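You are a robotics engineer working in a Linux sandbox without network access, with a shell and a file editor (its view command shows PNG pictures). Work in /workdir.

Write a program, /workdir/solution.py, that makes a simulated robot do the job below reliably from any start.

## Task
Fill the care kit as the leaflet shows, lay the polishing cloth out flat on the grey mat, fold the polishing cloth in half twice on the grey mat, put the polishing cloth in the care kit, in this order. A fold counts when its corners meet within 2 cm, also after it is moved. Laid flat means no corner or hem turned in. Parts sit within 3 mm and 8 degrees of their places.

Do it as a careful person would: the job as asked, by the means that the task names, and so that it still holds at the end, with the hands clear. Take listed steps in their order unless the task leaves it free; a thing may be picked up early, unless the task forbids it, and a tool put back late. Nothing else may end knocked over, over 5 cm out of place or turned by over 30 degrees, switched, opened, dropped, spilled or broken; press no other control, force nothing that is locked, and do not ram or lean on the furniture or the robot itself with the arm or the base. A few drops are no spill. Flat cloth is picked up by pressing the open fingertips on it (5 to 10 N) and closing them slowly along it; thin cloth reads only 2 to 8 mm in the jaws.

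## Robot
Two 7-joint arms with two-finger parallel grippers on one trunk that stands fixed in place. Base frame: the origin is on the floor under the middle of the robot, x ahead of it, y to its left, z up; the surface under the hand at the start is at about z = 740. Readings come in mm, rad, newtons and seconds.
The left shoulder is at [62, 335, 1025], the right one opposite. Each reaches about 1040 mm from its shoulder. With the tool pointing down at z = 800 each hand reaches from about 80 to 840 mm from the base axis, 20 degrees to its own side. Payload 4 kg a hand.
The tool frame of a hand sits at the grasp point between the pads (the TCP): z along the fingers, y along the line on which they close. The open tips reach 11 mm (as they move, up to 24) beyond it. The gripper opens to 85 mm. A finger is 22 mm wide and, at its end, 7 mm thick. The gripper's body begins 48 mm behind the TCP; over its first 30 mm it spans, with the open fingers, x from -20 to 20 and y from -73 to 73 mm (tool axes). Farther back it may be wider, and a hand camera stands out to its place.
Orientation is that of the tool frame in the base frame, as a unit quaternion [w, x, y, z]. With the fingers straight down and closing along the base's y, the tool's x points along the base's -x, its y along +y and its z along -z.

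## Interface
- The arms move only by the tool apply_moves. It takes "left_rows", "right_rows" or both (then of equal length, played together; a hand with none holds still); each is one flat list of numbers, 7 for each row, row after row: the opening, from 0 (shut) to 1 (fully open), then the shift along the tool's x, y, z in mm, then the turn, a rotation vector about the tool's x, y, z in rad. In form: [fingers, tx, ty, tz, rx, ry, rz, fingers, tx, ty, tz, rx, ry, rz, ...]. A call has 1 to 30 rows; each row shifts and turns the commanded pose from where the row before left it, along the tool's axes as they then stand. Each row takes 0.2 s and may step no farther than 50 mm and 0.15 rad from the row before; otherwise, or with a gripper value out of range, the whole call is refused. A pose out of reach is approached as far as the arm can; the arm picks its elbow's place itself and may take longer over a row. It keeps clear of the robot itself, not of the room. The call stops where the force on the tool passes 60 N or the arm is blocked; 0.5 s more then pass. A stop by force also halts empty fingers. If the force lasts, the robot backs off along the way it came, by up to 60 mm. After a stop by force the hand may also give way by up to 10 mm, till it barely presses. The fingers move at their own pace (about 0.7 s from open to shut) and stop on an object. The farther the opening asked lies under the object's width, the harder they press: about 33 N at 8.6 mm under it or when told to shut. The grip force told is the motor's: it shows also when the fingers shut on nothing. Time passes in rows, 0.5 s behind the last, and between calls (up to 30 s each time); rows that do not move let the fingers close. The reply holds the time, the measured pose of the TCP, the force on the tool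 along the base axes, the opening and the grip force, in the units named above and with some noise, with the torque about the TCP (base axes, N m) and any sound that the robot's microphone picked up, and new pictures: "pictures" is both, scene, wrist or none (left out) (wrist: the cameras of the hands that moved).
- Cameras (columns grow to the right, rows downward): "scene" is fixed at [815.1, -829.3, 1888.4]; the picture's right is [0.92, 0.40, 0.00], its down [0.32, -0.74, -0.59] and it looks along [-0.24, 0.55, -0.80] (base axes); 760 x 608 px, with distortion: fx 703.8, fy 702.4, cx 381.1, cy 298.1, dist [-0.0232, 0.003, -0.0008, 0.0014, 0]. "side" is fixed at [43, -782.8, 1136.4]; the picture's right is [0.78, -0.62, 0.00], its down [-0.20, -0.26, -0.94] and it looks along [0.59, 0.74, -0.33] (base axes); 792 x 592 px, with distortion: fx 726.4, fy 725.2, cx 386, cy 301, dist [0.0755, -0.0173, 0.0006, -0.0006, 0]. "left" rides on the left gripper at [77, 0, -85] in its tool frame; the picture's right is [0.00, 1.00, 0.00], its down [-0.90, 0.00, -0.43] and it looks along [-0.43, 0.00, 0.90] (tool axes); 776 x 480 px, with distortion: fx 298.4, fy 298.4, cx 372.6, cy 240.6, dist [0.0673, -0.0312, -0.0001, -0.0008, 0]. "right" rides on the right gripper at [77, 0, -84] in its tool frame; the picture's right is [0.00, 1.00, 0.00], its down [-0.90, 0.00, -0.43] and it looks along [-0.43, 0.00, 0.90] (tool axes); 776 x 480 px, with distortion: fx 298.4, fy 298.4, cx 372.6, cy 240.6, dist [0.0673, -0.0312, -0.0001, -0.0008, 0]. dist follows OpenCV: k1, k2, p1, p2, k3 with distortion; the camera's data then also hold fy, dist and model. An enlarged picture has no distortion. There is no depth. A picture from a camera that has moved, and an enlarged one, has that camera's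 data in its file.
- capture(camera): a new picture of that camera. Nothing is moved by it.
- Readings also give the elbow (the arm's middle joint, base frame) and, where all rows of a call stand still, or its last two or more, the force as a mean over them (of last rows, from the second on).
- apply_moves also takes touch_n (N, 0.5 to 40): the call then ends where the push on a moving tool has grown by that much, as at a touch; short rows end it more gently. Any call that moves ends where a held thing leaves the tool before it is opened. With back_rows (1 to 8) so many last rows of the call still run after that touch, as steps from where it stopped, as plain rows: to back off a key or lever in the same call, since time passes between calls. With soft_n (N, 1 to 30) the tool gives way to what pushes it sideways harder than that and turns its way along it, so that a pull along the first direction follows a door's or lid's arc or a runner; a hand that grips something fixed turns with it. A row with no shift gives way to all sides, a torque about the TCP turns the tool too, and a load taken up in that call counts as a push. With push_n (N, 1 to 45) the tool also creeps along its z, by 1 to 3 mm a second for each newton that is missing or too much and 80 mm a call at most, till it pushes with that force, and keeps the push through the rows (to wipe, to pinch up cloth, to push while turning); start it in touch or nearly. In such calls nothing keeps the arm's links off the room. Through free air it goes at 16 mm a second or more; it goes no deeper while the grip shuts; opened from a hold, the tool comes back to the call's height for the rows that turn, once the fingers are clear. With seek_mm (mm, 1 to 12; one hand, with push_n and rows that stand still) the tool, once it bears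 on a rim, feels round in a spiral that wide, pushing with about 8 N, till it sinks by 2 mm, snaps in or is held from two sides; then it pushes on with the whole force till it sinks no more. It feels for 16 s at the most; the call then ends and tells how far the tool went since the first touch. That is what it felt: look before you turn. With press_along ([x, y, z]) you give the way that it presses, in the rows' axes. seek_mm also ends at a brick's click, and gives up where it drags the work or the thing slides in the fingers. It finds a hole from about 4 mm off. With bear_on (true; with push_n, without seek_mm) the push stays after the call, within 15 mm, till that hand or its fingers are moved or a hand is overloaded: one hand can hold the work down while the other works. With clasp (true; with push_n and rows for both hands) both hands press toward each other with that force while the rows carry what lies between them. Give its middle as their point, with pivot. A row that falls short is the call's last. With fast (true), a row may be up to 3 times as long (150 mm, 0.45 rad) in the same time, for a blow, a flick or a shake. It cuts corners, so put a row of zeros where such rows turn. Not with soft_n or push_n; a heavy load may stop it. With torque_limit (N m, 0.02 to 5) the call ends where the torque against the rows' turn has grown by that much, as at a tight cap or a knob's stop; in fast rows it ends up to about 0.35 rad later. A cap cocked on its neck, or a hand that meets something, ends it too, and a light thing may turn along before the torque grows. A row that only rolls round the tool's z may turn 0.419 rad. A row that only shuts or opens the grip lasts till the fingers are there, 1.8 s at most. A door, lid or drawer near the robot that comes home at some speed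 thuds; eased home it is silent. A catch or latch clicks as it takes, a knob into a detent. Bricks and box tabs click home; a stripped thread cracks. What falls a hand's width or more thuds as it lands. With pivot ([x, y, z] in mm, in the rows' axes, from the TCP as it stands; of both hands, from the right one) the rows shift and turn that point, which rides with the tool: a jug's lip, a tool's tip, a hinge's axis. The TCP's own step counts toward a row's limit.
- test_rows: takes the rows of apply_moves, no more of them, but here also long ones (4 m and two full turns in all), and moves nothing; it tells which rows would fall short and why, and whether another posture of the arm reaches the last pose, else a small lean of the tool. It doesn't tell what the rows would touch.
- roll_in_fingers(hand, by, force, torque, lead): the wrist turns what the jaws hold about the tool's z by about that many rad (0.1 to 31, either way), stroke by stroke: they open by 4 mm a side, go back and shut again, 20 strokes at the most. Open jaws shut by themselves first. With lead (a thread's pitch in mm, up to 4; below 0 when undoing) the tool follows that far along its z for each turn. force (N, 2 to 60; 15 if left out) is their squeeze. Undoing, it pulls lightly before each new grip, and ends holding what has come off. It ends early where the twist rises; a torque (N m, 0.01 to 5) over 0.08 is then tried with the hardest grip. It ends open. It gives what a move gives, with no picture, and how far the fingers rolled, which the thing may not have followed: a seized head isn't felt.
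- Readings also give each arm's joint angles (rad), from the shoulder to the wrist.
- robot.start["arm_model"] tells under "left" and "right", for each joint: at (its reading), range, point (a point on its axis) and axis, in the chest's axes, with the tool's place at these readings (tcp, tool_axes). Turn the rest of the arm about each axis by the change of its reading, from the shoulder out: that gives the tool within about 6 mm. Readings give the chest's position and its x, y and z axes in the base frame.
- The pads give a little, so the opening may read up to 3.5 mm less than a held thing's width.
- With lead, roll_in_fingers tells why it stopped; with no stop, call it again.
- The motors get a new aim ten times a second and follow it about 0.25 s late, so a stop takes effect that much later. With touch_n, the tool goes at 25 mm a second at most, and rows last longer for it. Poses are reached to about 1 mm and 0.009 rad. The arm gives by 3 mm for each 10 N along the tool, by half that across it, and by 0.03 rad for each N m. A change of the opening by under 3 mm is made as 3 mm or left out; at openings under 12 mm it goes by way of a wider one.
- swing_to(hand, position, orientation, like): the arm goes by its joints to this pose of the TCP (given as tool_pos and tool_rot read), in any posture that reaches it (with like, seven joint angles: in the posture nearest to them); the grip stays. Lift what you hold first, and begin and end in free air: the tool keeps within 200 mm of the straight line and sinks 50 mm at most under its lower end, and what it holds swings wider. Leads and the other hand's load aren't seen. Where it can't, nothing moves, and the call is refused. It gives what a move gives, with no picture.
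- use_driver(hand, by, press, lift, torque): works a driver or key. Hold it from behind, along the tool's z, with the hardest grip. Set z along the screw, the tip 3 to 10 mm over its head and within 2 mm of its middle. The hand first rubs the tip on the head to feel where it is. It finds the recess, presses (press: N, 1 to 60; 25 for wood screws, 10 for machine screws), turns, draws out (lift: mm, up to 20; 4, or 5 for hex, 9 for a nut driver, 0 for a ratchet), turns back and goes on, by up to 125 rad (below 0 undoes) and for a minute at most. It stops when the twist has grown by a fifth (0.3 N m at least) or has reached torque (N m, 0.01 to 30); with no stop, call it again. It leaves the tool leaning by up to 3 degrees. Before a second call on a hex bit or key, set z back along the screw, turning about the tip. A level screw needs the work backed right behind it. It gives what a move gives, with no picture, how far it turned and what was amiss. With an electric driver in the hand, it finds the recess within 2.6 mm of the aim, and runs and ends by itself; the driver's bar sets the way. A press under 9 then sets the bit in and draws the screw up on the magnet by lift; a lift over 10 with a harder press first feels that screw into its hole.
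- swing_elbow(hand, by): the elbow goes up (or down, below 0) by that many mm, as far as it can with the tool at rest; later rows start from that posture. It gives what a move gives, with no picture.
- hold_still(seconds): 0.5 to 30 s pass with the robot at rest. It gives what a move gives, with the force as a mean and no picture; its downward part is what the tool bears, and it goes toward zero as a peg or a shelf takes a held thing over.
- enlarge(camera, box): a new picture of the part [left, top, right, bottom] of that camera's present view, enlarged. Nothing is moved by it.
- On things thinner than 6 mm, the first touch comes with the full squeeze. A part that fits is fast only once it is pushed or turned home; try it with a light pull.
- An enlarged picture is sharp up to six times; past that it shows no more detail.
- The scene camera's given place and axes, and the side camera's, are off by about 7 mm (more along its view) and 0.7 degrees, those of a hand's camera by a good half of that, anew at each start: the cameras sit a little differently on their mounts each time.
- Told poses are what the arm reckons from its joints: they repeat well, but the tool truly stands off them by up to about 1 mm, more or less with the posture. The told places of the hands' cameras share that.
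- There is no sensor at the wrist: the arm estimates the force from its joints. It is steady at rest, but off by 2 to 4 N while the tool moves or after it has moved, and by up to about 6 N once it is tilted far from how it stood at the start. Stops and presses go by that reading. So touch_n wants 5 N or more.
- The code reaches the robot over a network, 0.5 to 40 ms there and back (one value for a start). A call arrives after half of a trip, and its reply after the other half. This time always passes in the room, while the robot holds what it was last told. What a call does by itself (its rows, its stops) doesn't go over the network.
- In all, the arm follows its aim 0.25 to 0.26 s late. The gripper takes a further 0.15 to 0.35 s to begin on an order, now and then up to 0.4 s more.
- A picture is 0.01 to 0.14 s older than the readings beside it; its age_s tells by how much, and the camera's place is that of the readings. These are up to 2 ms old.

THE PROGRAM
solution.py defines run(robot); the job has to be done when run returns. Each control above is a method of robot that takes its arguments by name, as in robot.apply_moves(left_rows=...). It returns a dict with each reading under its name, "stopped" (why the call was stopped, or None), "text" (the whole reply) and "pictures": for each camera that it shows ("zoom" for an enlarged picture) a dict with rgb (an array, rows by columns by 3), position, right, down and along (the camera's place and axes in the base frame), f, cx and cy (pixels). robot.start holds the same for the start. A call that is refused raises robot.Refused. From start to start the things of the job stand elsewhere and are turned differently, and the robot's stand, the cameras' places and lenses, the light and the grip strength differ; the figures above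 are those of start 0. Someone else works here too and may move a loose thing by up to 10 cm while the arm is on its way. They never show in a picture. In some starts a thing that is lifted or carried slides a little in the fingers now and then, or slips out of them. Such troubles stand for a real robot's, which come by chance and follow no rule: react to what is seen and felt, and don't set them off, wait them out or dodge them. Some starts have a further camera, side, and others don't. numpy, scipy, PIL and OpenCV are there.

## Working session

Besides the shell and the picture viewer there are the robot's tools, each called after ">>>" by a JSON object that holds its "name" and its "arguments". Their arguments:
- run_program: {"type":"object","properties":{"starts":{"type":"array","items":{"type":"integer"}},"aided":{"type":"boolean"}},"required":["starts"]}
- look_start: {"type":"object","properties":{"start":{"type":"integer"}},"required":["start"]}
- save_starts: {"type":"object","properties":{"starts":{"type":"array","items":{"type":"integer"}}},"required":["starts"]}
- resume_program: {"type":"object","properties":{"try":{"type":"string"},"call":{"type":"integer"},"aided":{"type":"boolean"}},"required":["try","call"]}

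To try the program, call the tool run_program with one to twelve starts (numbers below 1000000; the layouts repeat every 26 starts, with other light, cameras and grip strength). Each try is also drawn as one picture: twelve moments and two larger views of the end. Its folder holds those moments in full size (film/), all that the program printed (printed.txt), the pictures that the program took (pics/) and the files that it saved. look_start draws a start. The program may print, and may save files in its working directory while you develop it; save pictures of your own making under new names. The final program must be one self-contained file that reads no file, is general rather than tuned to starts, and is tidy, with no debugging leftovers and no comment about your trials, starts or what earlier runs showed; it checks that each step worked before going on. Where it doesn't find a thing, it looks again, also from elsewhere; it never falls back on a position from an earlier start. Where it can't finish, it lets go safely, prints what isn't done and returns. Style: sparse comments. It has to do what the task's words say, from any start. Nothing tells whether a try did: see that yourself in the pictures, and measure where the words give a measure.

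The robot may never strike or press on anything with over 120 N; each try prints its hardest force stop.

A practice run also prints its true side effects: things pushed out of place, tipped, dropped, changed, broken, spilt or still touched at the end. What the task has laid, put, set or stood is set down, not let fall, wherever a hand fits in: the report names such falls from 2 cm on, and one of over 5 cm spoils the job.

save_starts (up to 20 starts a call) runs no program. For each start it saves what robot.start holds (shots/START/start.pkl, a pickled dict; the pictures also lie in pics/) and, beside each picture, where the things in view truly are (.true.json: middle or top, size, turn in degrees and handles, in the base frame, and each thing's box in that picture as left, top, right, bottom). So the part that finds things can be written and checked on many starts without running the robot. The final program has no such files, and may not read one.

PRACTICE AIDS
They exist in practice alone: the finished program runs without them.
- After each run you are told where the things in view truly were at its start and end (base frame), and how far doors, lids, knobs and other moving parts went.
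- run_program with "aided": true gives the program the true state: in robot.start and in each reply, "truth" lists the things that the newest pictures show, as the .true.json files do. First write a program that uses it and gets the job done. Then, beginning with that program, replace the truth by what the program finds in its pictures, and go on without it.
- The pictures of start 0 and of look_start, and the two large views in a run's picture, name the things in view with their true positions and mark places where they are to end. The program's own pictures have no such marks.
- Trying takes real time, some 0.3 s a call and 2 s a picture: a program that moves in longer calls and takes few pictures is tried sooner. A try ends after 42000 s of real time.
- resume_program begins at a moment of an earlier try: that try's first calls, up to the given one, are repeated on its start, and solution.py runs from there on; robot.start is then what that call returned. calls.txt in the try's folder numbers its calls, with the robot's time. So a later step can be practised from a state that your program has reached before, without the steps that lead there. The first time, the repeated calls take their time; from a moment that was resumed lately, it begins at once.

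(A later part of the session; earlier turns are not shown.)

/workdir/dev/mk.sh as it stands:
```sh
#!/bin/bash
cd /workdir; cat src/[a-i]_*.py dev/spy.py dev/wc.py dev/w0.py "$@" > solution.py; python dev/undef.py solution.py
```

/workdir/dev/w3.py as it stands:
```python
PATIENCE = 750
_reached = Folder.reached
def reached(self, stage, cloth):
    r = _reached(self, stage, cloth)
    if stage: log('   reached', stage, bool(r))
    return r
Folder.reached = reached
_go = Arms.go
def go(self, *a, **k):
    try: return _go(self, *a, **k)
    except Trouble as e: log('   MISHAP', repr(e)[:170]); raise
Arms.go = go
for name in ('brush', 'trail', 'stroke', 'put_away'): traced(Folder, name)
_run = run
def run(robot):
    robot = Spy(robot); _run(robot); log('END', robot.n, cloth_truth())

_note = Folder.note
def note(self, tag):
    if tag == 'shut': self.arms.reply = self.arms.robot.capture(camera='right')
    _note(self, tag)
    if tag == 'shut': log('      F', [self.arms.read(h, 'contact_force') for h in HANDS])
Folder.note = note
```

```bash
cd /workdir; cat src/g_parts.py
```

```text
# ---------------------------------------------------------------- filling the kit

Grip = namedtuple("Grip", "hand azimuth lean room useful")

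INSERTING = 50, 25              # azimuth and lean of the right hand at the sockets
RIGHTING_LEAN = 55              # a toppled part is taken at this lean and turned by a right angle


def upright(seen):
    return seen.axis[2] > 0.7


def grasp(part, seen, axes):
    """The open hand round the part."""
    width = 2 * part.radius
    if abs(seen.axis[2]) > 0.7:
        point = seen.foot + seen.axis * (part.grip if upright(seen) else part.height - part.grip)
        return Pose(point - axes[:, 2] * (tip_length(width) - 1), axes, width + 16)
    point = seen.foot + seen.axis * min(part.grip, part.height / 2 + 2) - UP * min(part.radius - 2.5, 10)
    return touching(point, axes, width)._replace(width=width + 16)


def workable(hand, pose):
    return in_reach(hand, pose) and in_reach(hand, pose._replace(place=level(pose.place, TABLE + 125)))


def room(pose, obstacles):
    """The hand's least level distance from upright cylinders (x, y, top, radius) that reach up to it."""
    tip, half = tip_length(pose.width), pose.width / 2
    points = [(x, s * (half + y), tip - z) for x in (-12, 12) for s in (1, -1) for y, z in ((0, 0), (9, 0), (10, 20), (18, 40), (28, 62))]
    points += [(x, y, z) for x, z, wide in ((-22, -48, 45), (22, -48, 45), (60, -75, 25), (102, -80, 25), (-45, -80, 35), (-75, -110, 30))
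               for y in (-wide, 0, wide)]
    points = pose.place + np.array(points) @ pose.axes.T
    gaps = np.linalg.norm(points[:, None, :2] - obstacles[:, :2], axis=2) - obstacles[:, 3]
    return float(np.min(gaps, where=points[:, 2:] < obstacles[:, 2] + 6, initial=99))


class Packer:
    """Only the right hand reaches the sockets; what is too far for it, the left hand brings nearer."""

    def __init__(self, arms, mat, kit, views):
        self.arms, self.mat, self.kit = arms, mat, kit
        self.seated, self.hand, self.taken, self.mishaps = [], "right", None, 0
        views = [*views, arms.look({"left": Pose(vec(570, mat.y + 400, TABLE + 300), aim(0, 28))})["left"]]
        self.seen = {part: locate(part, views, mat.at(50, 370), (290, 220), kit) for part in PARTS}
        self.note_cloth(views)

    def note_cloth(self, views):
        chart = Chart(self.mat.at(z=CLOTH + 6), (260, 360), 2.0)
        self.cloth = chart.points[::4, ::4][cloth_mask(views, chart)[::4, ::4] > 0]

    def socket(self, part, z=KIT_FLOOR):
        return self.kit.at(*SOCKETS[PARTS.index(part), :2], z)

    def empty(self):
        return [i for i, part in enumerate(PARTS) if part not in self.seated]

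    def obstacles(self, but):
        rim = [(x, y) for x in (-262, 40) for y in range(-105, 106, 15)] + [(x, y) for y in (-112, 112) for x in range(-260, 41, 15)]
        rows = [[*self.kit.at(x, y, KIT_RIM), 2] for x, y in rim]
        for part, seen in self.seen.items():
            if seen and part is not but:
                for share in (0.25, 0.75):
                    middle = seen.foot + seen.axis * part.height * share
                    rows.append([*middle[:2], seen.foot[2] + sink(part, -seen.axis), part.radius])
        return np.array(rows)

    def rest(self, hand):
        place = self.mat.at(-150, 0) if hand == "right" else self.mat.at(-170, 0)
        return {hand: Pose(vec(max(place[0], 450), 570 if hand == "left" else -290, TABLE + 250), aim(0, 22), 85)}

    def call(self, hand):
        """Clears the table's middle for one hand."""
        self.hand, other = hand, HANDS[hand == "left"]
        if norm(self.arms.goal[other].place - self.rest(other)[other].place) > 10:
            self.arms.go(*self.arms.risen(other), self.rest(other))
        self.arms.ease()

    # Looking

    def search(self, part):
        """Looks over the whole table, from other places each time."""
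        arms, mat = self.arms, self.mat
        for back, height in ((-130, 300), (-40, 330), (-170, 230)):
            views = []
            for y, azimuth in ((0, 0), (130, 15), (-110, -15)):
                views += arms.look(*arms.risen(*HANDS, height=170), {
                    hand: Pose(level(vec(max(470, mat.x + back), np.clip(mat.y, -40, 30) + SIDE[hand] * 210 + 30 + y), TABLE + height), aim(azimuth, 25), 85)
                    for hand in HANDS}).values()
            self.note_cloth(views)
            self.kit = track_kit(views[1::2], self.kit, self.empty()) or self.kit
            found = []
            for x, y, half in ((50, 380, (290, 210)), (-45, 0, (190, 200)), (-45, -330, (190, 160))):
                if not any(seen.score > SURE for seen in found):
                    found += filter(None, [locate(part, views, mat.at(x, y), half, self.kit)])
            self.seen[part] = max(found, key=lambda seen: seen.score, default=None)
            if self.seen[part]:
                return
        raise Trouble(f"the {part.name} is not to be seen")

    def viewpoints(self, hand, point):
        """Two or three poses in reach from which the point is seen near and aslant."""
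        for offset in (0, -40, 40, -80, 80, -110):
            for lean in (25, 44):
                azimuth = bearing(point - SHOULDER[hand]) + offset
                ahead, aside = heading(azimuth), heading(azimuth + 90)
                aside *= np.sign(aside @ vec(-1, 0.5, 0))
                poses = [Pose(level(point, TABLE + 125) - ahead * back + aside * out, aim(azimuth, max(lean, least)), 85)
                         for back, out, least in ((160, 0, 33), (85, 70, 0), (110, -100, 0))]
                if all(in_reach(hand, pose) for pose in poses[:2]):
                    return [pose for pose in poses if in_reach(hand, pose)]
        raise Blocked("a part cannot be looked at")

    def inspect(self, part, hand):
        """Finds the part and its neighbours anew from close by."""
        point, views = self.seen[part].foot, []
        self.call(hand)
        for pose in self.viewpoints(hand, point):
            views.append(self.arms.look(*self.arms.risen(hand), {hand: pose})[hand])
            self.seen[part] = locate(part, views, point, (130, 130), self.kit) if len(views) > 1 else None
            if self.seen[part] and self.seen[part].score > SURE:
                break
        for other, seen in self.seen.items():
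            if other is not part and other not in self.seated and seen and norm(seen.foot - point) < 180:
                found = locate(other, views, seen.foot, (110, 110), self.kit)
                self.seen[other] = found if found and found.score > SURE else seen

    def check_sockets(self, parts):
        arms, kit = self.arms, self.kit
        self.call("right")
        views = [arms.look(*arms.risen("right"), {"right": Pose(kit.at(-125, y, TABLE + 150), aim(kit.yaw + 20, 25), 85)})["right"] for y in (-70, 20)]
        self.kit = track_kit(views, kit, [i for i, part in enumerate(PARTS) if part not in parts]) or kit
        self.seated = [part for part in parts if is_seated(part, views, self.socket(part))]
        self.seen.update({part: Sighting(self.socket(part), UP, 1.0) for part in parts})

    # Planning

    def choose_grip(self, part, seen):
        """The hand and attitude that leave room round the part; a useful grip can insert it or, if toppled, right it."""
        obstacles, options = self.obstacles(part), []
        for hand in HANDS:
            radial = bearing(seen.foot - SHOULDER[hand])
            around = radial + np.arange(-100, 101, 10)
            if upright(seen):
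                attitudes = [(azimuth, lean) for lean in {"left": (20, 32, 44), "right": INSERTING[1:]}[hand] for azimuth in around]
            elif seen.axis[2] < -0.7:
                attitudes = [(azimuth, RIGHTING_LEAN) for azimuth in around]
            else:
                footward = bearing(-seen.axis)
                attitudes = [(footward, RIGHTING_LEAN)] + [(footward + flip, lean) for flip in (0, 180) for lean in (25, 10, -10)]
            for azimuth, lean in attitudes:
                pose, askew = grasp(part, seen, aim(azimuth, lean)), abs(wrap(azimuth - radial))
                if askew < 105 and workable(hand, pose):
                    gap = room(pose, obstacles)
                    useful = hand == "right" if upright(seen) else lean == RIGHTING_LEAN
                    merit = min(gap, 22) + 4 * min(gap - 6, 0) + 16 * useful - 0.05 * askew - 0.15 * abs(lean - 25) * upright(seen)
                    options.append((merit, Grip(hand, wrap(azimuth), lean, gap, useful)))
        return max(options, default=(0, None))[1]

    def free_spot(self, part, grip):
        """A bare place from which the part can be taken usefully; gives the part's pose there, the hand's and its azimuth."""
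        hand, seen, others = grip.hand, self.seen[part], self.obstacles(part)
        held, righting = grasp(part, seen, aim(grip.azimuth, grip.lean)), grip.lean == RIGHTING_LEAN

        def merit(spot):
            bare = min(np.linalg.norm(self.cloth[:, :2] - spot[:2], axis=1).min(initial=200),
                       (np.linalg.norm(others[:, :2] - spot[:2], axis=1) - others[:, 3]).min() - 25) - part.radius
            y = self.mat.local(spot)[1] - MAT_HALF
            return min(bare, 45) + 3 * min(bare - 15, 0) + 8 * (y > 0) - 15 * (abs(y) < part.radius + 4) - 0.05 * abs(spot[0] - 530)

        best = -np.inf, None
        for spot in sorted((self.mat.at(x, y) for x in range(-175, -20, 25) for y in range(80, 340, 25)), key=merit, reverse=True):
            for offset in (-90, 90, -75, 75) if righting else (0, -30, 30, -60, 60, -85, 85, -100, 100):
                azimuth = bearing(spot - SHOULDER[hand]) + SIDE[hand] * offset
                axes = aim(azimuth, grip.lean - 90 * righting)
                spin = axes @ held.axes.T
                axis = spin @ seen.axis
                goal = Sighting(spot + UP * sink(part, axis) - level(axis) * part.height / 2, axis, 1.0)
                pose = Pose(goal.foot + spin @ (held.place - seen.foot), axes, held.width)
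                onward = all(workable(hand, pose._replace(axes=aim(azimuth, lean))) for lean in (grip.lean, grip.lean - 45 * righting)) \
                    and workable(hand, pose) and self.choose_grip(part, goal)
                gap = min(room(pose, others), onward.room, 20) - 25 * (not onward.useful) if onward else -np.inf
                if gap > 12:
                    return goal, pose, azimuth
                best = max(best, (gap, (goal, pose, azimuth)), key=lambda option: option[0])
        if best[1] is None:
            raise Trouble(f"there is no free place for the {part.name}")
        return best[1]

    # Handling

    def take(self, part, grip):
        arms, hand, width = self.arms, grip.hand, 2 * part.radius
        pose = grasp(part, self.seen[part], aim(grip.azimuth, grip.lean))
        arms.go({hand: pose._replace(place=level(pose.place, TABLE + 125))}, {hand: pose._replace(place=pose.place + UP * 45), "step": 25},
                {hand: pose, "step": 14}, {hand: Pose()}, {hand: Pose(width=width + 3)}, {hand: Pose(width=width - 7 - 3 * (part.colour == "black")), "rows": 2},
                {hand: Pose(), "rows": 2})
        if not arms.holds(hand) or arms.pose(hand).width > width + 4:
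            raise Slipped(f"the {part.name} was missed")
        self.taken = arms.goal[hand]

    def carry(self, part, hand, *poses, clear=0.0):
        """Legs that lift the part just over all that is in the way and take it to above the poses."""
        now, base = self.arms.goal[hand], self.seen[part].foot[2] - sink(part, self.seen[part].axis)
        track = np.linspace(now.place[:2], poses[-1].place[:2], 40)
        things = np.vstack([self.obstacles(part), np.c_[self.cloth[:, :2], np.tile((TABLE + 32, 0), (len(self.cloth), 1))]])
        gaps = np.linalg.norm(things[:, None, :2] - track, axis=2).min(1) - things[:, 3]
        top = things[gaps < part.radius + 40, 2].max(initial=max(base, TABLE + clear)) + 10
        z = max(now.place[2], self.taken.place[2] - base + top)
        return [{hand: Pose(level(now.place, z)), "step": 18}] + [{hand: Pose(level(pose.place, z), pose.axes)} for pose in poses]

    def move(self, hand, *legs, **options):
        return self.arms.go(*legs, step=30, holding=[hand], **options)

    def let_go(self, part, hand):
        arms = self.arms
        arms.go({hand: Pose(width=2 * part.radius + 9), "rows": 2}, {hand: Pose(), "rows": 2}, {hand: arms.moved(hand, UP * 36), "step": 14},
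                *arms.risen(hand))

    def set_down(self, part, hand, place):
        self.move(hand, {hand: Pose(place + UP * 18), "step": 20})
        self.move(hand, {hand: Pose(place - UP * 4), "step": 6}, touch_n=6)
        self.let_go(part, hand)

    def shift(self, part, grip):
        """Brings the part to a free place, and rights it on the way if the grip allows."""
        hand = grip.hand
        goal, pose, azimuth = self.free_spot(part, grip)
        self.take(part, grip)
        turning = [Pose(pose.place, aim(azimuth, grip.lean))] * (grip.lean == RIGHTING_LEAN)
        self.move(hand, *self.carry(part, hand, *turning, pose, clear=50 * len(turning)))
        self.set_down(part, hand, pose.place)
        self.seen[part] = goal

    def line_up(self, part, sag, approach=False):
        """Holds the part before its socket and looks at both; gives the way from the part's foot to the hand."""
        arms, hand = self.arms, "right"
        for attempt in range(3):
            kit, axes = self.kit, aim(self.kit.yaw + INSERTING[0], INSERTING[1])
            reach = grasp(part, Sighting(np.zeros(3), UP, 1.0), axes).place + UP * sag
            before = Pose(self.socket(part, INSERT_TOP + 22) - heading(kit.yaw) * 70 + reach, axes)
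            self.move(hand, *(self.carry(part, hand, before) if approach and not attempt else []), {hand: before, "step": 20})
            view = arms.look({hand: Pose()}, holding=[hand])[hand]
            self.kit = track_kit([view], kit, self.empty()) or kit
            if norm(self.kit.at() - kit.at()) < 15:
                break
        place = arms.pose(hand).place
        return place - foot_in_hand(part, view, place - reach, unit(level(axes[:, 0])))

    def insert(self, part, grip):
        """An early touch means that the part has slid down in the fingers; one that won't go in is taken back."""
        arms, hand, sag = self.arms, "right", 0.0

        def depth():
            return INSERT_TOP + reach[2] - arms.pose(hand).place[2]

        self.take(part, grip)
        for attempt in range(2):
            reach = self.line_up(part, sag, attempt == 0)
            self.move(hand, {hand: Pose(self.socket(part, INSERT_TOP + 22) + reach), "step": 24}, {hand: Pose(self.socket(part, INSERT_TOP + 14) + reach)})
            self.move(hand, {hand: Pose(self.socket(part, KIT_FLOOR - 3) + reach), "step": 5}, touch_n=8)
            self.note(f"inhand {reach - grasp(part, Sighting(np.zeros(3), UP, 1.0), arms.goal[hand].axes).place} depth {depth():.1f}")
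            if depth() > -2.5:
                break
            sag -= depth()
            self.move(hand, {hand: arms.moved(hand, UP * 22), "step": 12})
        press = {"push_n": 10, "press_along": (arms.goal[hand].axes.T @ -UP).tolist()}
        if -2.5 < depth() < 12:
            self.move(hand, {hand: Pose(), "rows": 5}, **press)
        if -2.5 < depth() < 4:
            self.move(hand, {hand: Pose(), "rows": 8}, seek_mm=5, **press)
        if depth() < 4:
            self.move(hand, {hand: arms.moved(hand, UP * 25), "step": 12})
            self.move(hand, *self.carry(part, hand, self.taken))
            self.set_down(part, hand, self.taken.place)
        else:
            self.let_go(part, hand)
            self.check_sockets(self.seated + [part])

    def advance(self, part):
        for other, seen in self.seen.items():
            if seen is None or other is part and not self.choose_grip(part, seen):
                self.search(other)
        before = self.seen[part]
        grip = self.choose_grip(part, before)
        if grip is None:
            raise Trouble(f"the {part.name} is out of reach")
        self.inspect(part, grip.hand)
        seen = self.seen[part]
        again = seen and self.choose_grip(part, seen)
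        if again and again.hand == grip.hand and norm(seen.foot - before.foot) < 40:
            (self.insert if upright(seen) and again.useful and seen.foot[2] < TABLE + 3 else self.shift)(part, again)

    def recover(self, part):
        """A lost part is sought below the hand and, every other time, on the whole table; near its socket, it may have gone in."""
        below = level(self.arms.goal[self.hand].place, TABLE)
        self.mishaps += 1
        self.seen[part] = Sighting(below, UP, 0.0) if self.mishaps % 2 else None
        self.arms.release()
        if norm(below - self.socket(part)) < 100:
            self.check_sockets(self.seated + [part])

    def fill(self):
        mishap = False
        while len(self.seated) < len(PARTS):
            self.arms.check_time()
            try:
                (self.recover if mishap else self.advance)(PARTS[self.empty()[0]])
                mishap = False
            except (Slipped, Blocked):
                mishap = True

    def note(self, tag):
        pass
```

```bash
cd /workdir; cat src/h_cloth.py
```

```text
# ---------------------------------------------------------------- handling the cloth

LEANING, UPRIGHT = {"left": 26, "right": 22}, {"left": 44, "right": 2}


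def abreast(points, azimuth, tilt=0.0, width=0.0, leans=LEANING):
    """Both hands leaning toward each other, closing along the azimuth, tilted that way too."""
    return {hand: touching(point, turn(heading(azimuth - 90), tilt) @ aim(azimuth - 90 * SIDE[hand], leans[hand]), width)
            for hand, point in points.items()}


def either_side(centre, azimuth, half):
    return {hand: centre + heading(azimuth + 90) * SIDE[hand] * half for hand in HANDS}


class Folder:
    """A fold is made by pinching both ends of its line, lifting, and drawing the hanging halves down flat."""

    CORNER_PINCH, CORNER_TAIL = 38, 18

    def __init__(self, arms, mat, kit):
        self.arms, self.mat, self.kit = arms, mat, kit
        self.chance = np.random.default_rng(0)
        self.stage, self.slants = 0, []

    def look(self, *legs, azimuth=0.0):
        back = max(-120, 510 - self.mat.x)
        above = {hand: Pose(self.mat.at(back, SIDE[hand] * 115, TABLE + 260), aim(0, 22), 85) for hand in HANDS}
        views = self.arms.look(*legs, above)
        self.arms.ease()
        return Outline(views.values(), self.mat.at(z=CLOTH + 1), azimuth)

    def on_mat(self, cloth):
        return abs(self.mat.local(cloth.points)).max() < MAT_HALF + 10

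    def in_kit(self, cloth):
        x, y = self.kit.local(cloth.points).T
        return -260 < x.min() and x.max() < -INSERT_HALF[0] and abs(y).max() < INSERT_HALF[1]

    def aside(self, hand):
        return {hand: Pose(self.mat.at(-110, SIDE[hand] * 430, TABLE + 260), aim(0, 20), 85)}

    def lifted(self, height, hands=HANDS):
        return {hand: self.arms.moved(hand, UP * height) for hand in hands}

    def pinch(self, grip, width, *approach, press=3.2, pace=6):
        """Presses the open tips on the cloth and shuts them slowly; grip(height, opening) gives the poses."""
        arms, hands = self.arms, list(grip(0, 0))
        closing = np.linspace(width, 13, int((width - 13) / pace) + 1)[1:]
        arms.go(*approach, grip(14, width))
        arms.go(*(grip(z, width) for z in (5, 0, -press, -press)), *(grip(-press, w) for w in closing), *[grip(min(-2, 2 - press), 0)] * 2)
        return all(arms.holds(hand) for hand in hands)

    def plough(self, pins, azimuth, widths, thickness, leans, press, pace, again=False):
        """Each hand's far finger pins the cloth while its near one slides along the mat and pushes the edge up against it."""
        most = max(widths.values())

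        def grip(z, w):
            poses = {}
            for hand, pin in pins.items():
                own = min(w, widths[hand])
                tilt = math.degrees(math.asin(thickness / (max(own, 14) + 6)))
                poses.update(abreast({hand: pin - heading(azimuth) * own / 2 + UP * z}, azimuth, tilt, own, leans))
            return poses

        beside = {hand: pose._replace(place=pose.place + heading(azimuth + 90) * SIDE[hand] * 30) for hand, pose in grip(110, most).items()}
        approach = [grip(2, w) for w in np.linspace(0, most, 8)] if again else [beside, grip(45, most)]
        if not self.pinch(grip, most, *approach, press=press, pace=pace):
            raise Slipped("an edge was missed")

    def unpinch(self, grip, width):
        """Opens the tips on the cloth, which smooths the pleat out again."""
        openings = [0, 0, *np.linspace(0, width, int(width / 10) + 1)[1:], width, width]
        self.arms.go(*(grip(-1.4, w) for w in openings), *(grip(z, width) for z in (4, 13, 31)))

    # Laying flat

    def corner_grip(self, hand, tip, way, inset=0.0, splay=0.0):
        """Pinch point, closing direction and tool axes next to a tip, or None where the hand can't work."""
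        point = tip + way * (self.CORNER_TAIL + self.CORNER_PINCH / 2) - np.cross(UP, way) * SIDE[hand] * inset
        x, y = self.mat.local(point)
        azimuth = wrap(bearing(way) + (90 - splay) * SIDE[hand])
        lean = least_lean(hand, point + UP * 60, azimuth, 20 if x > 110 else 10)
        axes = aim(azimuth, lean)
        if abs(azimuth) > 80 or lean > 50 or not (-215 < x < 180 and -165 < y < 340 and in_reach(hand, touching(point, axes))):
            return None
        return point, way, axes

    def edge_grips(self, cloth, tips):
        """Grips at both ends of the rim between two tips, turned so that the wrists stay apart."""
        for splay in range(0, 35, 5):
            grips = {hand: self.corner_grip(hand, tip.place, cloth.along(tip.index, -50 * SIDE[hand]), 11, splay) for hand, tip in tips.items()}
            if all(grips.values()) and norm(np.subtract(*(point - axes[:, 2] * WRIST for point, _, axes in grips.values()))) > 145:
                return grips
        return None

    def tail_grip(self, hand, cloth):
        tip = cloth.points[cloth.extreme(90 * SIDE[hand])]
        way = cloth.points[np.linalg.norm(cloth.points - tip, axis=1) < 70].mean(0) - tip
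        grip = self.corner_grip(hand, tip, unit(unit(way) - vec(0, SIDE[hand] * 0.3, 0)))
        if grip is None:
            raise Blocked("the cloth's tail is out of reach")
        return grip

    def best_edge(self, cloth, facing):
        """The two tips in reach that are most likely neighbouring corners, if possible facing that way."""
        best, tips = (4.5, None), cloth.tips()
        for right in tips:
            for left in tips:
                rim, way = len(cloth.between(right.index, left.index)), left.place - right.place
                passed = sum(tip.angle < 110 for tip in tips if 0 < (tip.index - right.index) % len(cloth.points) < rim - 1)
                doubt = (abs(rim - 290) / 25 + max(0, rim - norm(way) - 45) / 15 + abs(wrap(bearing(way) - 90 - facing)) / 40 + passed
                         + sum(max(0, abs(tip.angle - 90) - 8) for tip in (left, right)) / 20)
                if doubt < best[0] and rim < 345 and norm(way) > 190 and self.edge_grips(cloth, {"left": left, "right": right}):
                    best = doubt, {"left": left, "right": right}
        return best[1]

    def spread(self, grips, end, drag, span=CLOTH_SIZE, length=290, ahead=1):
        """Lifts the cloth by two corners, pulls them apart and draws it down, ahead or backward, to the end."""
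        arms, width = self.arms, self.CORNER_PINCH
        if not grips:
            raise Blocked("a corner is out of reach")
        half, taut = norm(grips["left"][0] - grips["right"][0]) / 2, span / 2 - self.CORNER_TAIL - width
        drift = np.clip((half - taut + 3) / width, 0, 0.5)

        def grip(z, w):
            return {hand: touching(point + way * drift * (width - w) + UP * z, axes, w) for hand, (point, way, axes) in grips.items()}

        def apart(back, z, half, w=0):
            centre = end.at(-back * ahead, 0, TABLE + z)
            points, least = either_side(centre, end.yaw, half), int(np.interp(self.mat.local(centre)[0], (-130, 100), (10, 20)))
            lean = max(least_lean(hand, level(point, TABLE + max(z, 30)) + vec(10, 0, 0), end.yaw, least) for hand, point in points.items())
            return {hand: touching(point, aim(end.yaw, lean), w) for hand, point in points.items()}

        if not self.pinch(grip, width, grip(100, width)):
            raise Slipped("a corner was missed")
        half, back, top = min(half, taut - 6), length + drag + 30, length + 30
        arms.go(self.lifted(40), apart(back - 130, top - 90, half - 4), apart(back, top, half), {**apart(back, top, half), "rows": 3}, holding=HANDS)
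        self.note("hung")
        slack = arms.tension()
        while half < taut + 20 and arms.tension() - slack < 3:
            half += 2.5
            arms.go(apart(back, top, half), {**apart(back, top, half), "rows": 2}, holding=HANDS)
        self.note(f"half {half - taut} {arms.tension() - slack:.1f}")
        half -= 1.5
        arms.go(apart(length - 70 + drag, length - 70, half), apart(60 + drag / 3, 60, half), apart(-6, 20, half),
                {**apart(2, 5, half - 7), "step": 6}, step=35, holding=HANDS)
        self.unpinch(lambda z, w: apart(2 - w / 10, z, half - 7 + w / 2, w), width + 16)

    def stroke(self, strokes):
        """Draws the shut fingertips over the cloth; strokes: hand -> (start, shift, depth)."""
        axes = {hand: aim(0, max(least_lean(hand, point + UP * 30, 0, 12) for point in (start, start + shift)))
                for hand, (start, shift, _) in strokes.items()}
        rows = 3 + int(max(norm(shift) for _, shift, _ in strokes.values()) / 10)

        def at(share, z=0):
            return {hand: touching(start + shift * share + UP * (z or -depth), axes[hand], 0) for hand, (start, shift, depth) in strokes.items()}

        self.arms.go(at(0, 70), at(0, 25), {**at(0), "step": 9}, at(0), {**at(1), "rows": rows}, at(1), {**at(1, 25), "step": 10})

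    def tug(self, cloth, ahead):
        """Pulls the far (1) or near (-1) corners outward, each by what its two sides lack."""
        left, right = cloth.ends(ahead)
        across, lack = unit(left - right), max(0, CLOTH_SIZE + 1 - norm(left - right))
        out = np.cross(across, UP) * ahead
        self.stroke({hand: (corner - out * 9 - across * SIDE[hand] * 11,
                            across * SIDE[hand] * lack / 2 + out * np.clip(CLOTH_SIZE - 2 - length, 2, 24), 1.8)
                     for hand, corner, length in zip(HANDS, (left, right), cloth.lengths[[0, 2]])})

    def brush(self, cloth, corner):
        """One hand pins the cloth while the other brushes a corner outward."""
        tip, out = cloth.corners[corner], heading(cloth.azimuth + 45 + 90 * corner)
        reach = min(35, (160 - self.mat.local(tip)[0]) / out[0]) if out[0] > 0 else 35
        self.stroke({HANDS[corner > 1]: (tip - out * 62, out * (62 + reach), -0.3), HANDS[corner < 2]: (tip - out * 280, np.zeros(3), 2.2)})

    def trail(self, hand, first, last):
        """Lets the cloth hang from one hand and draws it out across the mat, from one y to another."""
        arms, other, sense = self.arms, HANDS[hand == "left"], np.sign(last - first)

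        def at(y, z, w=0):
            point = self.mat.at(-70, y + sense * w / 2, CLOTH + z)
            azimuth = bearing(point - SHOULDER[hand]) * min(1, max(z, 0) / 250)
            return {hand: touching(point, aim(azimuth, least_lean(hand, level(point, CLOTH + max(z, 40)), azimuth, 10 + int(z / 16))), w)}

        high = max(arms.goal[hand].place[2], TABLE + 200)
        arms.go({other: Pose(level(arms.goal[other].place, high))}, self.aside(other))
        arms.go({hand: Pose(level(arms.goal[hand].place, high))}, at(first + 60 * sense, 380), at(first, 445), {**at(first, 445), "rows": 3},
                *(at(first + (last - first) * s, 445 - 425 * s) for s in (0.35, 0.7, 1)), {**at(last - 7 * sense, 5), "step": 6}, step=35, holding=[hand])
        self.unpinch(lambda z, w: at(last - 7 * sense, z, w), self.CORNER_PINCH + 8)

    def pick(self, hand, point, axes):
        def grip(z, w):
            return {hand: touching(point + UP * z, axes, w)}

        self.arms.go(self.aside(HANDS[hand == "left"]))
        if not self.pinch(grip, self.CORNER_PINCH, grip(120, self.CORNER_PINCH)):
            raise Slipped("the cloth was missed")

    def shake_out(self, cloth):
        """A trailed cloth ends in a corner, and trailed from that in the opposite one; hung between those two, it shows a third."""
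        x, y = self.kit.local(cloth.centre)
        if y < 115:
            self.pick("right", self.kit.at(np.clip(x, -215, -90), np.clip(y, -55, 55), KIT_FLOOR + 3), aim(self.kit.yaw, 10))
            self.trail("right", -300, 130)
            cloth = self.look()
        if np.ptp(cloth.points[:, 1]) < 345 or len(self.slants) > 1:
            x, y = self.mat.local(cloth.inside).T
            spots = cloth.inside[(abs(x + 20) < 150) & (y > -140)]
            if not len(spots):
                raise Trouble("the cloth is out of reach")
            point = max(self.chance.choice(spots, 8), key=lambda spot: norm(spot - cloth.centre))
            self.pick("left", point + UP, aim(0, least_lean("left", point + UP * 120, 0, 10)))
            self.trail("left", 330, -120)
            point, _, axes = self.tail_grip("left", self.look())
            self.pick("left", point, axes)
            self.trail("left", -170, 280)
            cloth = self.look()
        self.slants = [0, 0]
        diagonal = CLOTH_SIZE * 2 ** 0.5
        self.spread({hand: self.tail_grip(hand, cloth) for hand in HANDS}, Frame(*self.mat.at(-130, 55)[:2], self.mat.yaw), 10, diagonal, diagonal / 2, -1)

    def put_down(self):
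        """After a mishap: lays down whatever still hangs in a hand."""
        arms = self.arms
        held = [hand for hand in HANDS if arms.goal[hand].width < 1 and arms.holds(hand)]
        arms.go({hand: Pose(width=20) for hand in HANDS if hand not in held[:1]}, {hand: Pose() for hand in HANDS})
        if held:
            self.slants = [0]
            self.trail(held[0], *{"left": (-170, 280), "right": (-300, 130)}[held[0]])
        arms.go(self.lifted(60))

    def smooth(self, cloth):
        """Works ripples and turned corners out of a cloth that lies open."""
        brushed, tugs = [], 0
        while cloth.is_open() and self.on_mat(cloth):
            blunt = [k for k in range(4) if not cloth.is_sharp(k) and brushed.count(k) < 1 + (tugs > 0)]
            short = [k for k in range(4) if cloth.lengths[[k - 1, k]].min() < 282 and k not in brushed]
            if blunt or short and tugs > 2:
                brushed.append((blunt + short)[0])
                self.brush(cloth, brushed[-1])
            elif tugs < 4 and (cloth.lengths < (287, 292, 287, 290)).any():
                far = cloth.lengths[3] < 290 or cloth.lengths[1] >= 292 and self.mat.local(cloth.corners)[:, 0].min() < -172
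                self.tug(cloth, 1 if far else -1)
                tugs += 1
            else:
                break
            cloth = self.look()
        return cloth

    def flatten(self, cloth):
        """One round. The cloth is spread by an edge: square to the mat or, to bring the next edge within reach, aslant."""
        slants = self.slants
        tips = self.best_edge(cloth, -sum(slants[-1:]))
        if not tips or len(slants) > 6:
            self.shake_out(cloth)
            return self.look()
        if norm(tips["left"].place - tips["right"].place) < 270:
            self.stroke({hand: (tip.place + tip.inward * 13, -tip.inward * 26, 1.8) for hand, tip in tips.items()})
            cloth = self.look()
            tips = {hand: min(cloth.tips(), key=lambda new: norm(new.place - tip.place + tip.inward * 26)) for hand, tip in tips.items()}
        breadth = {hand: cloth.breadth(tip) for hand, tip in tips.items()}
        doubled = min(HANDS, key=breadth.get)
        aslant = slants[-1:] == [0] and (breadth[doubled] < 80 or slants[-2:] == [0, 0])
        slant = {"left": 40, "right": np.interp(self.mat.y, (20, 90), (-40, -30))}[doubled] if aslant else 0
        self.note(f"slant {slant} {breadth}")
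        end = self.mat.at(-60, 30) + heading(slant) * 135 if slant else self.mat.at(118, 0)
        self.spread(self.edge_grips(cloth, tips), Frame(*end[:2], self.mat.yaw + slant), 26 if slant else 70)
        slants.append(slant)
        return self.smooth(self.look())

    # Folding

    def lay(self, grip, length, lead, release=14):
        """Draws the hanging fold down; grip(distance from the end, height, share of the way) gives the poses."""
        self.arms.go(grip(length + lead, length + 6, 0), grip(length + lead * 0.55, length - 16, 0.1), grip(length - 4, length - 26, 0.2),
                     grip(length / 2 + 2, 0.43 * length, 0.55), grip(15, 10, 1), {**grip(0, 4, 1), "step": 10}, step=20, holding=HANDS)

        def opened(back, z):
            return {hand: pose._replace(width=release) for hand, pose in grip(back, z, 1).items()}

        self.arms.go({**opened(0, 8), "rows": 3}, {**opened(-34, 24), "step": 12}, opened(-20, 120))

    def lay_square(self, end, azimuth, half, length, lead, most_tilt, clearance):
        way = heading(azimuth)

        def tilts(centre):
            return [tilt for tilt in range(0, 56, 2) if all(
                in_reach(*item) for item in abreast(either_side(centre, azimuth, half), azimuth, tilt).items())] or [30]

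        first = min(tilts(end + way * (length + lead) + UP * (length + clearance)))
        last = min(most_tilt, max(tilts(end - way * 34 + UP * 20)))

        def grip(back, z, share):
            return abreast(either_side(end + way * back + UP * z, azimuth, half), azimuth, first + (last - first) * share)

        self.arms.go(grip(length + lead, length + clearance, 0), step=30, holding=HANDS)
        self.lay(grip, length, lead, 36)

    def fold_once(self, cloth, width=42):
        """Gives the outline of the strip."""
        arms, mat = self.arms, self.mat
        near, far = cloth.middle(1), cloth.middle(3)
        way = unit(far - near)
        points = {"left": far - way * 13, "right": near + way * 13}
        lean = least_lean("left", points["left"] + UP * 100, bearing(way), 10)
        leans = {"left": lean, "right": max(5, lean - 22)}

        def grip(z, w):
            return {hand: touching(points[hand] + UP * z, aim(bearing(way), leans[hand]), w) for hand in HANDS}

        beside = {hand: pose._replace(place=pose.place + vec(0, SIDE[hand] * 100, 0)) for hand, pose in grip(140, width).items()}
        if not self.pinch(grip, width, beside, grip(60, width)):
            raise Slipped("an edge was missed")
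        half, drag = min(137.5, norm(points["left"] - points["right"]) / 2 + 3), np.interp(mat.x, (565, 615), (-79, -70))
        end = vec(mat.x - np.interp(mat.x, (565, 615), (30, 43)), np.clip(70, mat.y - 5, mat.y + 120), CLOTH)
        tilts = {"left": (25, 42), "right": (0, 32)}

        def hang(back, z, share):
            return {hand: touching(point, turn(heading(drag - 90), np.interp(share, (0, 1), tilts[hand])) @ aim(drag + 90, leans[hand]))
                    for hand, point in either_side(end + heading(drag) * back + UP * z, drag, half).items()}

        arms.go(self.lifted(110), hang(182, 150, 0), step=35, holding=HANDS)
        self.lay(hang, 132, 50)
        return self.look({hand: arms.moved(hand, vec(0, SIDE[hand] * 80, 40)) for hand in HANDS}, azimuth=drag + 90)

    def fold_twice(self, strip):
        """Draws the strip within reach and lays its near end on the far one; gives the outline of the square."""
        arms, mat, deep = self.arms, self.mat, {"left": 34, "right": 46}
        point, along = strip.line(2)
        frame = Frame(*point[:2], bearing(along))
        x, y = frame.local(strip.points).T
        close = y[x < x.min() + 40]
        lanes = {"left": close.max() - 17, "right": close.min() + 14}
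        pins = {hand: frame.at(x[abs(y - lanes[hand]) < 8].min() + deep[hand], lanes[hand]) for hand in HANDS}
        bare = Chart(frame.at(x[y < close.min() + 40].min() + 15, close.min() + 20), (8, 12), 1.0, frame.yaw)
        for attempt in range(3):
            self.plough(pins, frame.yaw, {hand: deep[hand] + 12 for hand in HANDS}, 2.4 + attempt, UPRIGHT, 4, 4, attempt > 0)
            left_behind = cloth_mask(arms.look({"right": Pose()}, free=False).values(), bare).mean()
            self.note(f"bare {left_behind:.2f}")
            if left_behind < 0.4:
                break
        arms.go({hand: arms.moved(hand, UP * 50 + along * 15) for hand in HANDS}, step=15, holding=HANDS)

        end = Frame(min(675, mat.x + 60), np.clip(-10, mat.y - 105, mat.y + 105) - 75, 0)

        def at(x, z, share, width=0, ahead=0):
            """Both hands; with the whole share of the way gone, the held end is due at x."""
            points = {hand: end.at(x + ahead - (deep[hand] - 3 * (hand == "left")) * share, lanes[hand] - close.min(), CLOTH + z) for hand in HANDS}
            return abreast(points, end.yaw, 0, width, UPRIGHT)

        views = arms.look(at(-255, 75, -0.4), at(-205, 100, -0.2), at(-150, 112, 0), step=20, holding=HANDS, free=False)
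        chart = Chart(end.at(0, 75, CLOTH + 1), (110, 150), 1.0)
        points = chart.points[cloth_mask(views.values(), chart) > 0]
        if not len(points):
            raise Slipped("the strip's far end is not to be seen")
        tips = [points[np.argmax(points @ heading(SIDE[hand] * 45))] for hand in HANDS]
        end = Frame(*tips[1][:2], bearing(tips[0] - tips[1]) - 90)
        x, y = end.local(points).T
        end = Frame(*end.at(x[y < 30].max() - 23, y[x > -30].min() + 4.5)[:2], end.yaw)
        self.note(f"tail {np.round(end)}")
        arms.go(at(-68, 60, 0.6), at(-15, 20, 1), {**at(0, 7, 1), "step": 8}, step=20, holding=HANDS)

        # The near fingers then pin the fold while the far ones slide on, which irons out the end that was pushed up.
        def opened(x, z, width):
            return at(x, z, 1, width, width / 2)

        arms.go(*(opened(-w / 8, 7, w) for w in (0, 14, 28, 42, 56, 56, 56, 56)), {**opened(-7, 62, 56), "step": 20}, opened(-7, 62, 56))
        arms.go({**opened(-22, 62, 0), "rows": 3}, {**opened(-22, 62, 0), "rows": 3}, opened(-22, 20, 0), {**opened(-22, -0.5, 0), "step": 8})
        arms.go(*(opened(-22, -0.5, w) for w in (*range(0, 86, 5), 85, 85)))
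        self.note("ironed")
        return self.look({**opened(-22, 25, 85), "step": 10}, opened(-22, 90, 85), azimuth=end.yaw)

    def note(self, tag):
        pass

    def look_in_kit(self):
        arms = self.arms
        views = [arms.look({**self.aside("left"), "right": Pose(self.kit.at(-190, y, TABLE + 220), aim(self.kit.yaw, 25), 85)})["right"] for y in (70, -70)]
        self.kit = track_kit(views, self.kit, []) or self.kit
        return views

    def stow(self, square, half=56, pin=42):
        """Hangs the square from its folded edge, which holds all layers, and draws it down into the kit."""
        arms = self.arms
        self.look_in_kit()
        point, across = square.line(1)
        frame = Frame(*point[:2], bearing(across) + 90)
        x, y = frame.local(square.points).T
        centre = (y[x < pin].min() + y[x < pin].max()) / 2
        self.plough(either_side(frame.at(pin, centre), frame.yaw, half), frame.yaw, dict.fromkeys(HANDS, pin + 14), 0.8, LEANING, 6.5, 2.5)
        self.note("shut")
        length = CLOTH_SIZE / 2 - pin
        arms.go({hand: arms.moved(hand, heading(frame.yaw) * 40 + UP * (length + 42)) for hand in HANDS}, step=30, holding=HANDS)
        self.note("hang")
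        self.lay_square(self.kit.at(-192, 0, KIT_FLOOR + 1), self.kit.yaw, half, length, 30, 28, 45)
        arms.go(self.lifted(60))
        return Outline(self.look_in_kit(), self.kit.at(-150, 0, KIT_FLOOR + 2), self.kit.yaw)

    def reached(self, stage, cloth):
        """The cloth is as it should be after that many steps."""
        shape = (None, cloth.is_flat, cloth.is_strip, cloth.is_square, cloth.is_square)[stage]
        return stage == 0 or shape() and (self.in_kit if stage == 4 else self.on_mat)(cloth)

    def put_away(self):
        """Takes the steps in turn; one that fails is tried again or, if it has spoilt the shape, all are."""
        steps, cloth, mishap = (self.flatten, self.fold_once, self.fold_twice, self.stow), self.look(), False
        while self.stage < len(steps):
            self.arms.check_time()
            try:
                if mishap:
                    self.put_down()
                    cloth, mishap = self.look(azimuth=cloth.azimuth * (self.stage > 0)), False
                else:
                    cloth = steps[self.stage](cloth)
            except (Slipped, Blocked):
                mishap = True
                continue
            if self.reached(self.stage + 1, cloth):
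                self.stage, self.slants = self.stage + 1, []
            elif not self.reached(self.stage, cloth):
                self.stage = 0
```

```bash
cd /workdir; cat dev/spy.py dev/wc.py dev/w0.py; ls runs | tail -30
```

```text
# ---- development only
import os, pickle, time
TRUTH = {}
np.set_printoptions(precision=1, suppress=True, linewidth=200)
def log(*a):
    with open("log.txt", "a") as f: print(*a, file=f)
def startno(): return int(re.search(r"start(\d+)", os.getcwd())[1])
def say(arms, tag, *hands):
    r = arms.reply
    log(f"[{arms.robot.n}] t={r['t']} {tag}", *[f"| {h[0]} p={r[h+'_tool_pos']} F={r[h+'_contact_force']} w={r[h+'_grip_width']} gf={r[h+'_finger_force']}" for h in hands])
def snap(arms, centre, half=170):
    c = arms.robot.start['pictures'].get('side')
    if c is None: return
    d = centre - c["position"]; z = d @ c["along"]; u, v = c["cx"] + c["f"] * d @ c["right"] / z, c["cy"] + c["f"] * d @ c["down"] / z
    k = half * c["f"] / z; H, W = c["rgb"].shape[:2]
    try: arms.robot.enlarge(camera='side', box=[int(max(0, u - k)), int(max(0, v - k * .78)), int(min(W, u + k)), int(min(H, v + k * .78))])
    except Exception as e: log('snap', e)
class Spy:
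    def __init__(self, robot): self.robot, self.start, self.n, self.Refused = robot, robot.start, 0, robot.Refused; self.note(robot.start, 'start')
    def note(self, r, name):
        for t in r.get("truth") or []: TRUTH[t["name"] + ("_top" if "top" in t else "")] = t
        extra = [l[:260] for l in r["text"].split("\n") if not l.startswith(("left_", "right_", "chest", "t:")) and "joints allow" not in l and l.strip() and name not in ('start', 'enlarge', 'capture')]
        if extra: log(f"    <{self.n}>", *extra)
        if r.get("pictures") and name != 'enlarge':
            slim = {k: v for k, v in r.items() if k != 'pictures'}
            slim['pictures'] = {c: {k: v for k, v in p.items() if k != 'rgb'} for c, p in r['pictures'].items()}
            pickle.dump((slim, dict(TRUTH)), open(f"r{self.n:03d}.pkl", "wb"))
    def __getattr__(self, name):
        def call(**kw):
            r = getattr(self.robot, name)(**kw); self.n += 1; self.note(r, name); return r
        return call
def ints(a): return np.round(a).astype(int).tolist()
def tc():
    c = TRUTH['polishing cloth']; return np.array(c['own_corners'], float), c
def cloth_truth():
    if 'polishing cloth' not in TRUTH: return ''
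    C, c = tc(); P = C[:, :2]
    return f"T {ints(P)} open={c['lies_open']} top={c['top_z']:.0f} max={max(norm(a - b) for a in P for b in P):.0f}"
def traced(cls, name, after=None):
    old = getattr(cls, name, None)
    if old is None: return
    def new(self, *a, **k):
        if after is None: log(f"[{self.arms.robot.n}] t={self.arms.reply['t']} {name}")
        r = old(self, *a, **k)
        if after: after(self, r, *a, **k)
        return r
    setattr(cls, name, new)
def widths(arms): return ' '.join(f"{h[0]}={arms.read(h, 'grip_width')}/{arms.read(h, 'finger_force'):.0f}" for h in HANDS)
def seen(self, o, *a, **k): log(f"  [{self.arms.robot.n}] see A={o.area:.3f} L={ints(o.lengths)} tips={[int(t.angle) for t in o.tips()]}", cloth_truth())
for name in ('spread', 'tug', 'shake_out', 'put_down', 'fold_once', 'fold_twice', 'stow', 'flatten', 'untuck'): traced(Folder, name)
traced(Folder, 'look', seen); traced(Folder, 'stow', seen)
traced(Folder, 'pinch', lambda self, r, grip, width, *a, **k: log('   pinch', width, widths(self.arms)))
_survey = survey
def survey(arms):
    mat, kit, views = _survey(arms); log('cal', ints(mat), TRUTH['grey mat_top']['top'], arms.mounts); return mat, kit, views
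def note(self, tag):
    log('   ', tag, widths(self.arms), ints(tc()[0]))
Folder.note = note
Packer.note = lambda self, tag: log('   ', tag)
def part_truth(part):
    t = TRUTH.get(part.name)
    return t and (vec(*t['centre']), t['tilt'])
def seen_line(part, s):
    t = part_truth(part)
    if s is None or t is None: return f"{part.colour} seen={s is not None} true={t}"
    return f"{part.colour} at {ints(s.foot)} err={s.foot + s.axis * part.height / 2 - t[0]} tilt={math.degrees(math.acos(np.clip(s.axis[2], -1, 1))):.0f}/{t[1]} s={s.score:.2f}"
def ptrace(name, after=None):
    old = getattr(Packer, name)
    def new(self, *a, **k):
        if after is None: log(f"[{self.arms.robot.n}] t={self.arms.reply['t']} {name}", *[x.colour if isinstance(x, Part) else f"{x.hand[0]} az={x.azimuth:.0f} lean={x.lean} room={x.room:.0f}" for x in a if isinstance(x, (Part, Grip))])
        r = old(self, *a, **k)
        if after: after(self, r, *a, **k)
        return r
    setattr(Packer, name, new)
for name in ('search', 'shift', 'insert'): ptrace(name)
ptrace('__init__', lambda self, r, *a: [log('  survey', seen_line(p, s)) for p, s in self.seen.items()])
for name in ('inspect', 'search'): ptrace(name, lambda self, r, part, *a: log(f'  [{self.arms.robot.n}] saw', seen_line(part, self.seen[part])))
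ptrace('take', lambda self, r, part, grip: log('   took', widths(self.arms), part_truth(part)))
_is_seated = is_seated
def is_seated(part, views, foot):
    r = _is_seated(part, views, foot); t = part_truth(part); log('   seated', part.colour, r, *is_seated.last, 'true', t[0] - foot - UP * part.height / 2, t[1]); return r
063_start467
064_start468
064_start469
064_start470
064_start471
064_start472
064_start473
064_start474
064_start475
064_start476
064_start477
064_start478
064_start479
065_start480
065_start481
065_start482
065_start483
065_start484
065_start485
065_start486
065_start487
065_start488
065_start489
065_start494
065_start495
066_start442
067_start442
068_start442
069_start442
070_start442
```

```bash
cd /workdir; sed -i "s/if tag == 'shut': self.arms.reply = self.arms.robot.capture(camera='right')/if tag == 'shut': self.arms.robot.capture(camera='right')/" dev/w3.py; dev/mk.sh dev/w3.py
```

```text
NO ATTRIBUTE CORNER_PINCH 1231
NO ATTRIBUTE CORNER_PINCH 1300
NO ATTRIBUTE CORNER_PINCH 1307
NO ATTRIBUTE CELL 381
NO ATTRIBUTE CELL 384
NO ATTRIBUTE HALF 385
NO ATTRIBUTE CORNER_TAIL 1234
NO ATTRIBUTE CORNER_PINCH 1307
NO ATTRIBUTE HALF 396
NO ATTRIBUTE CORNER_TAIL 1191
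NO ATTRIBUTE CORNER_PINCH 1191
NO ATTRIBUTE HALF 386
```

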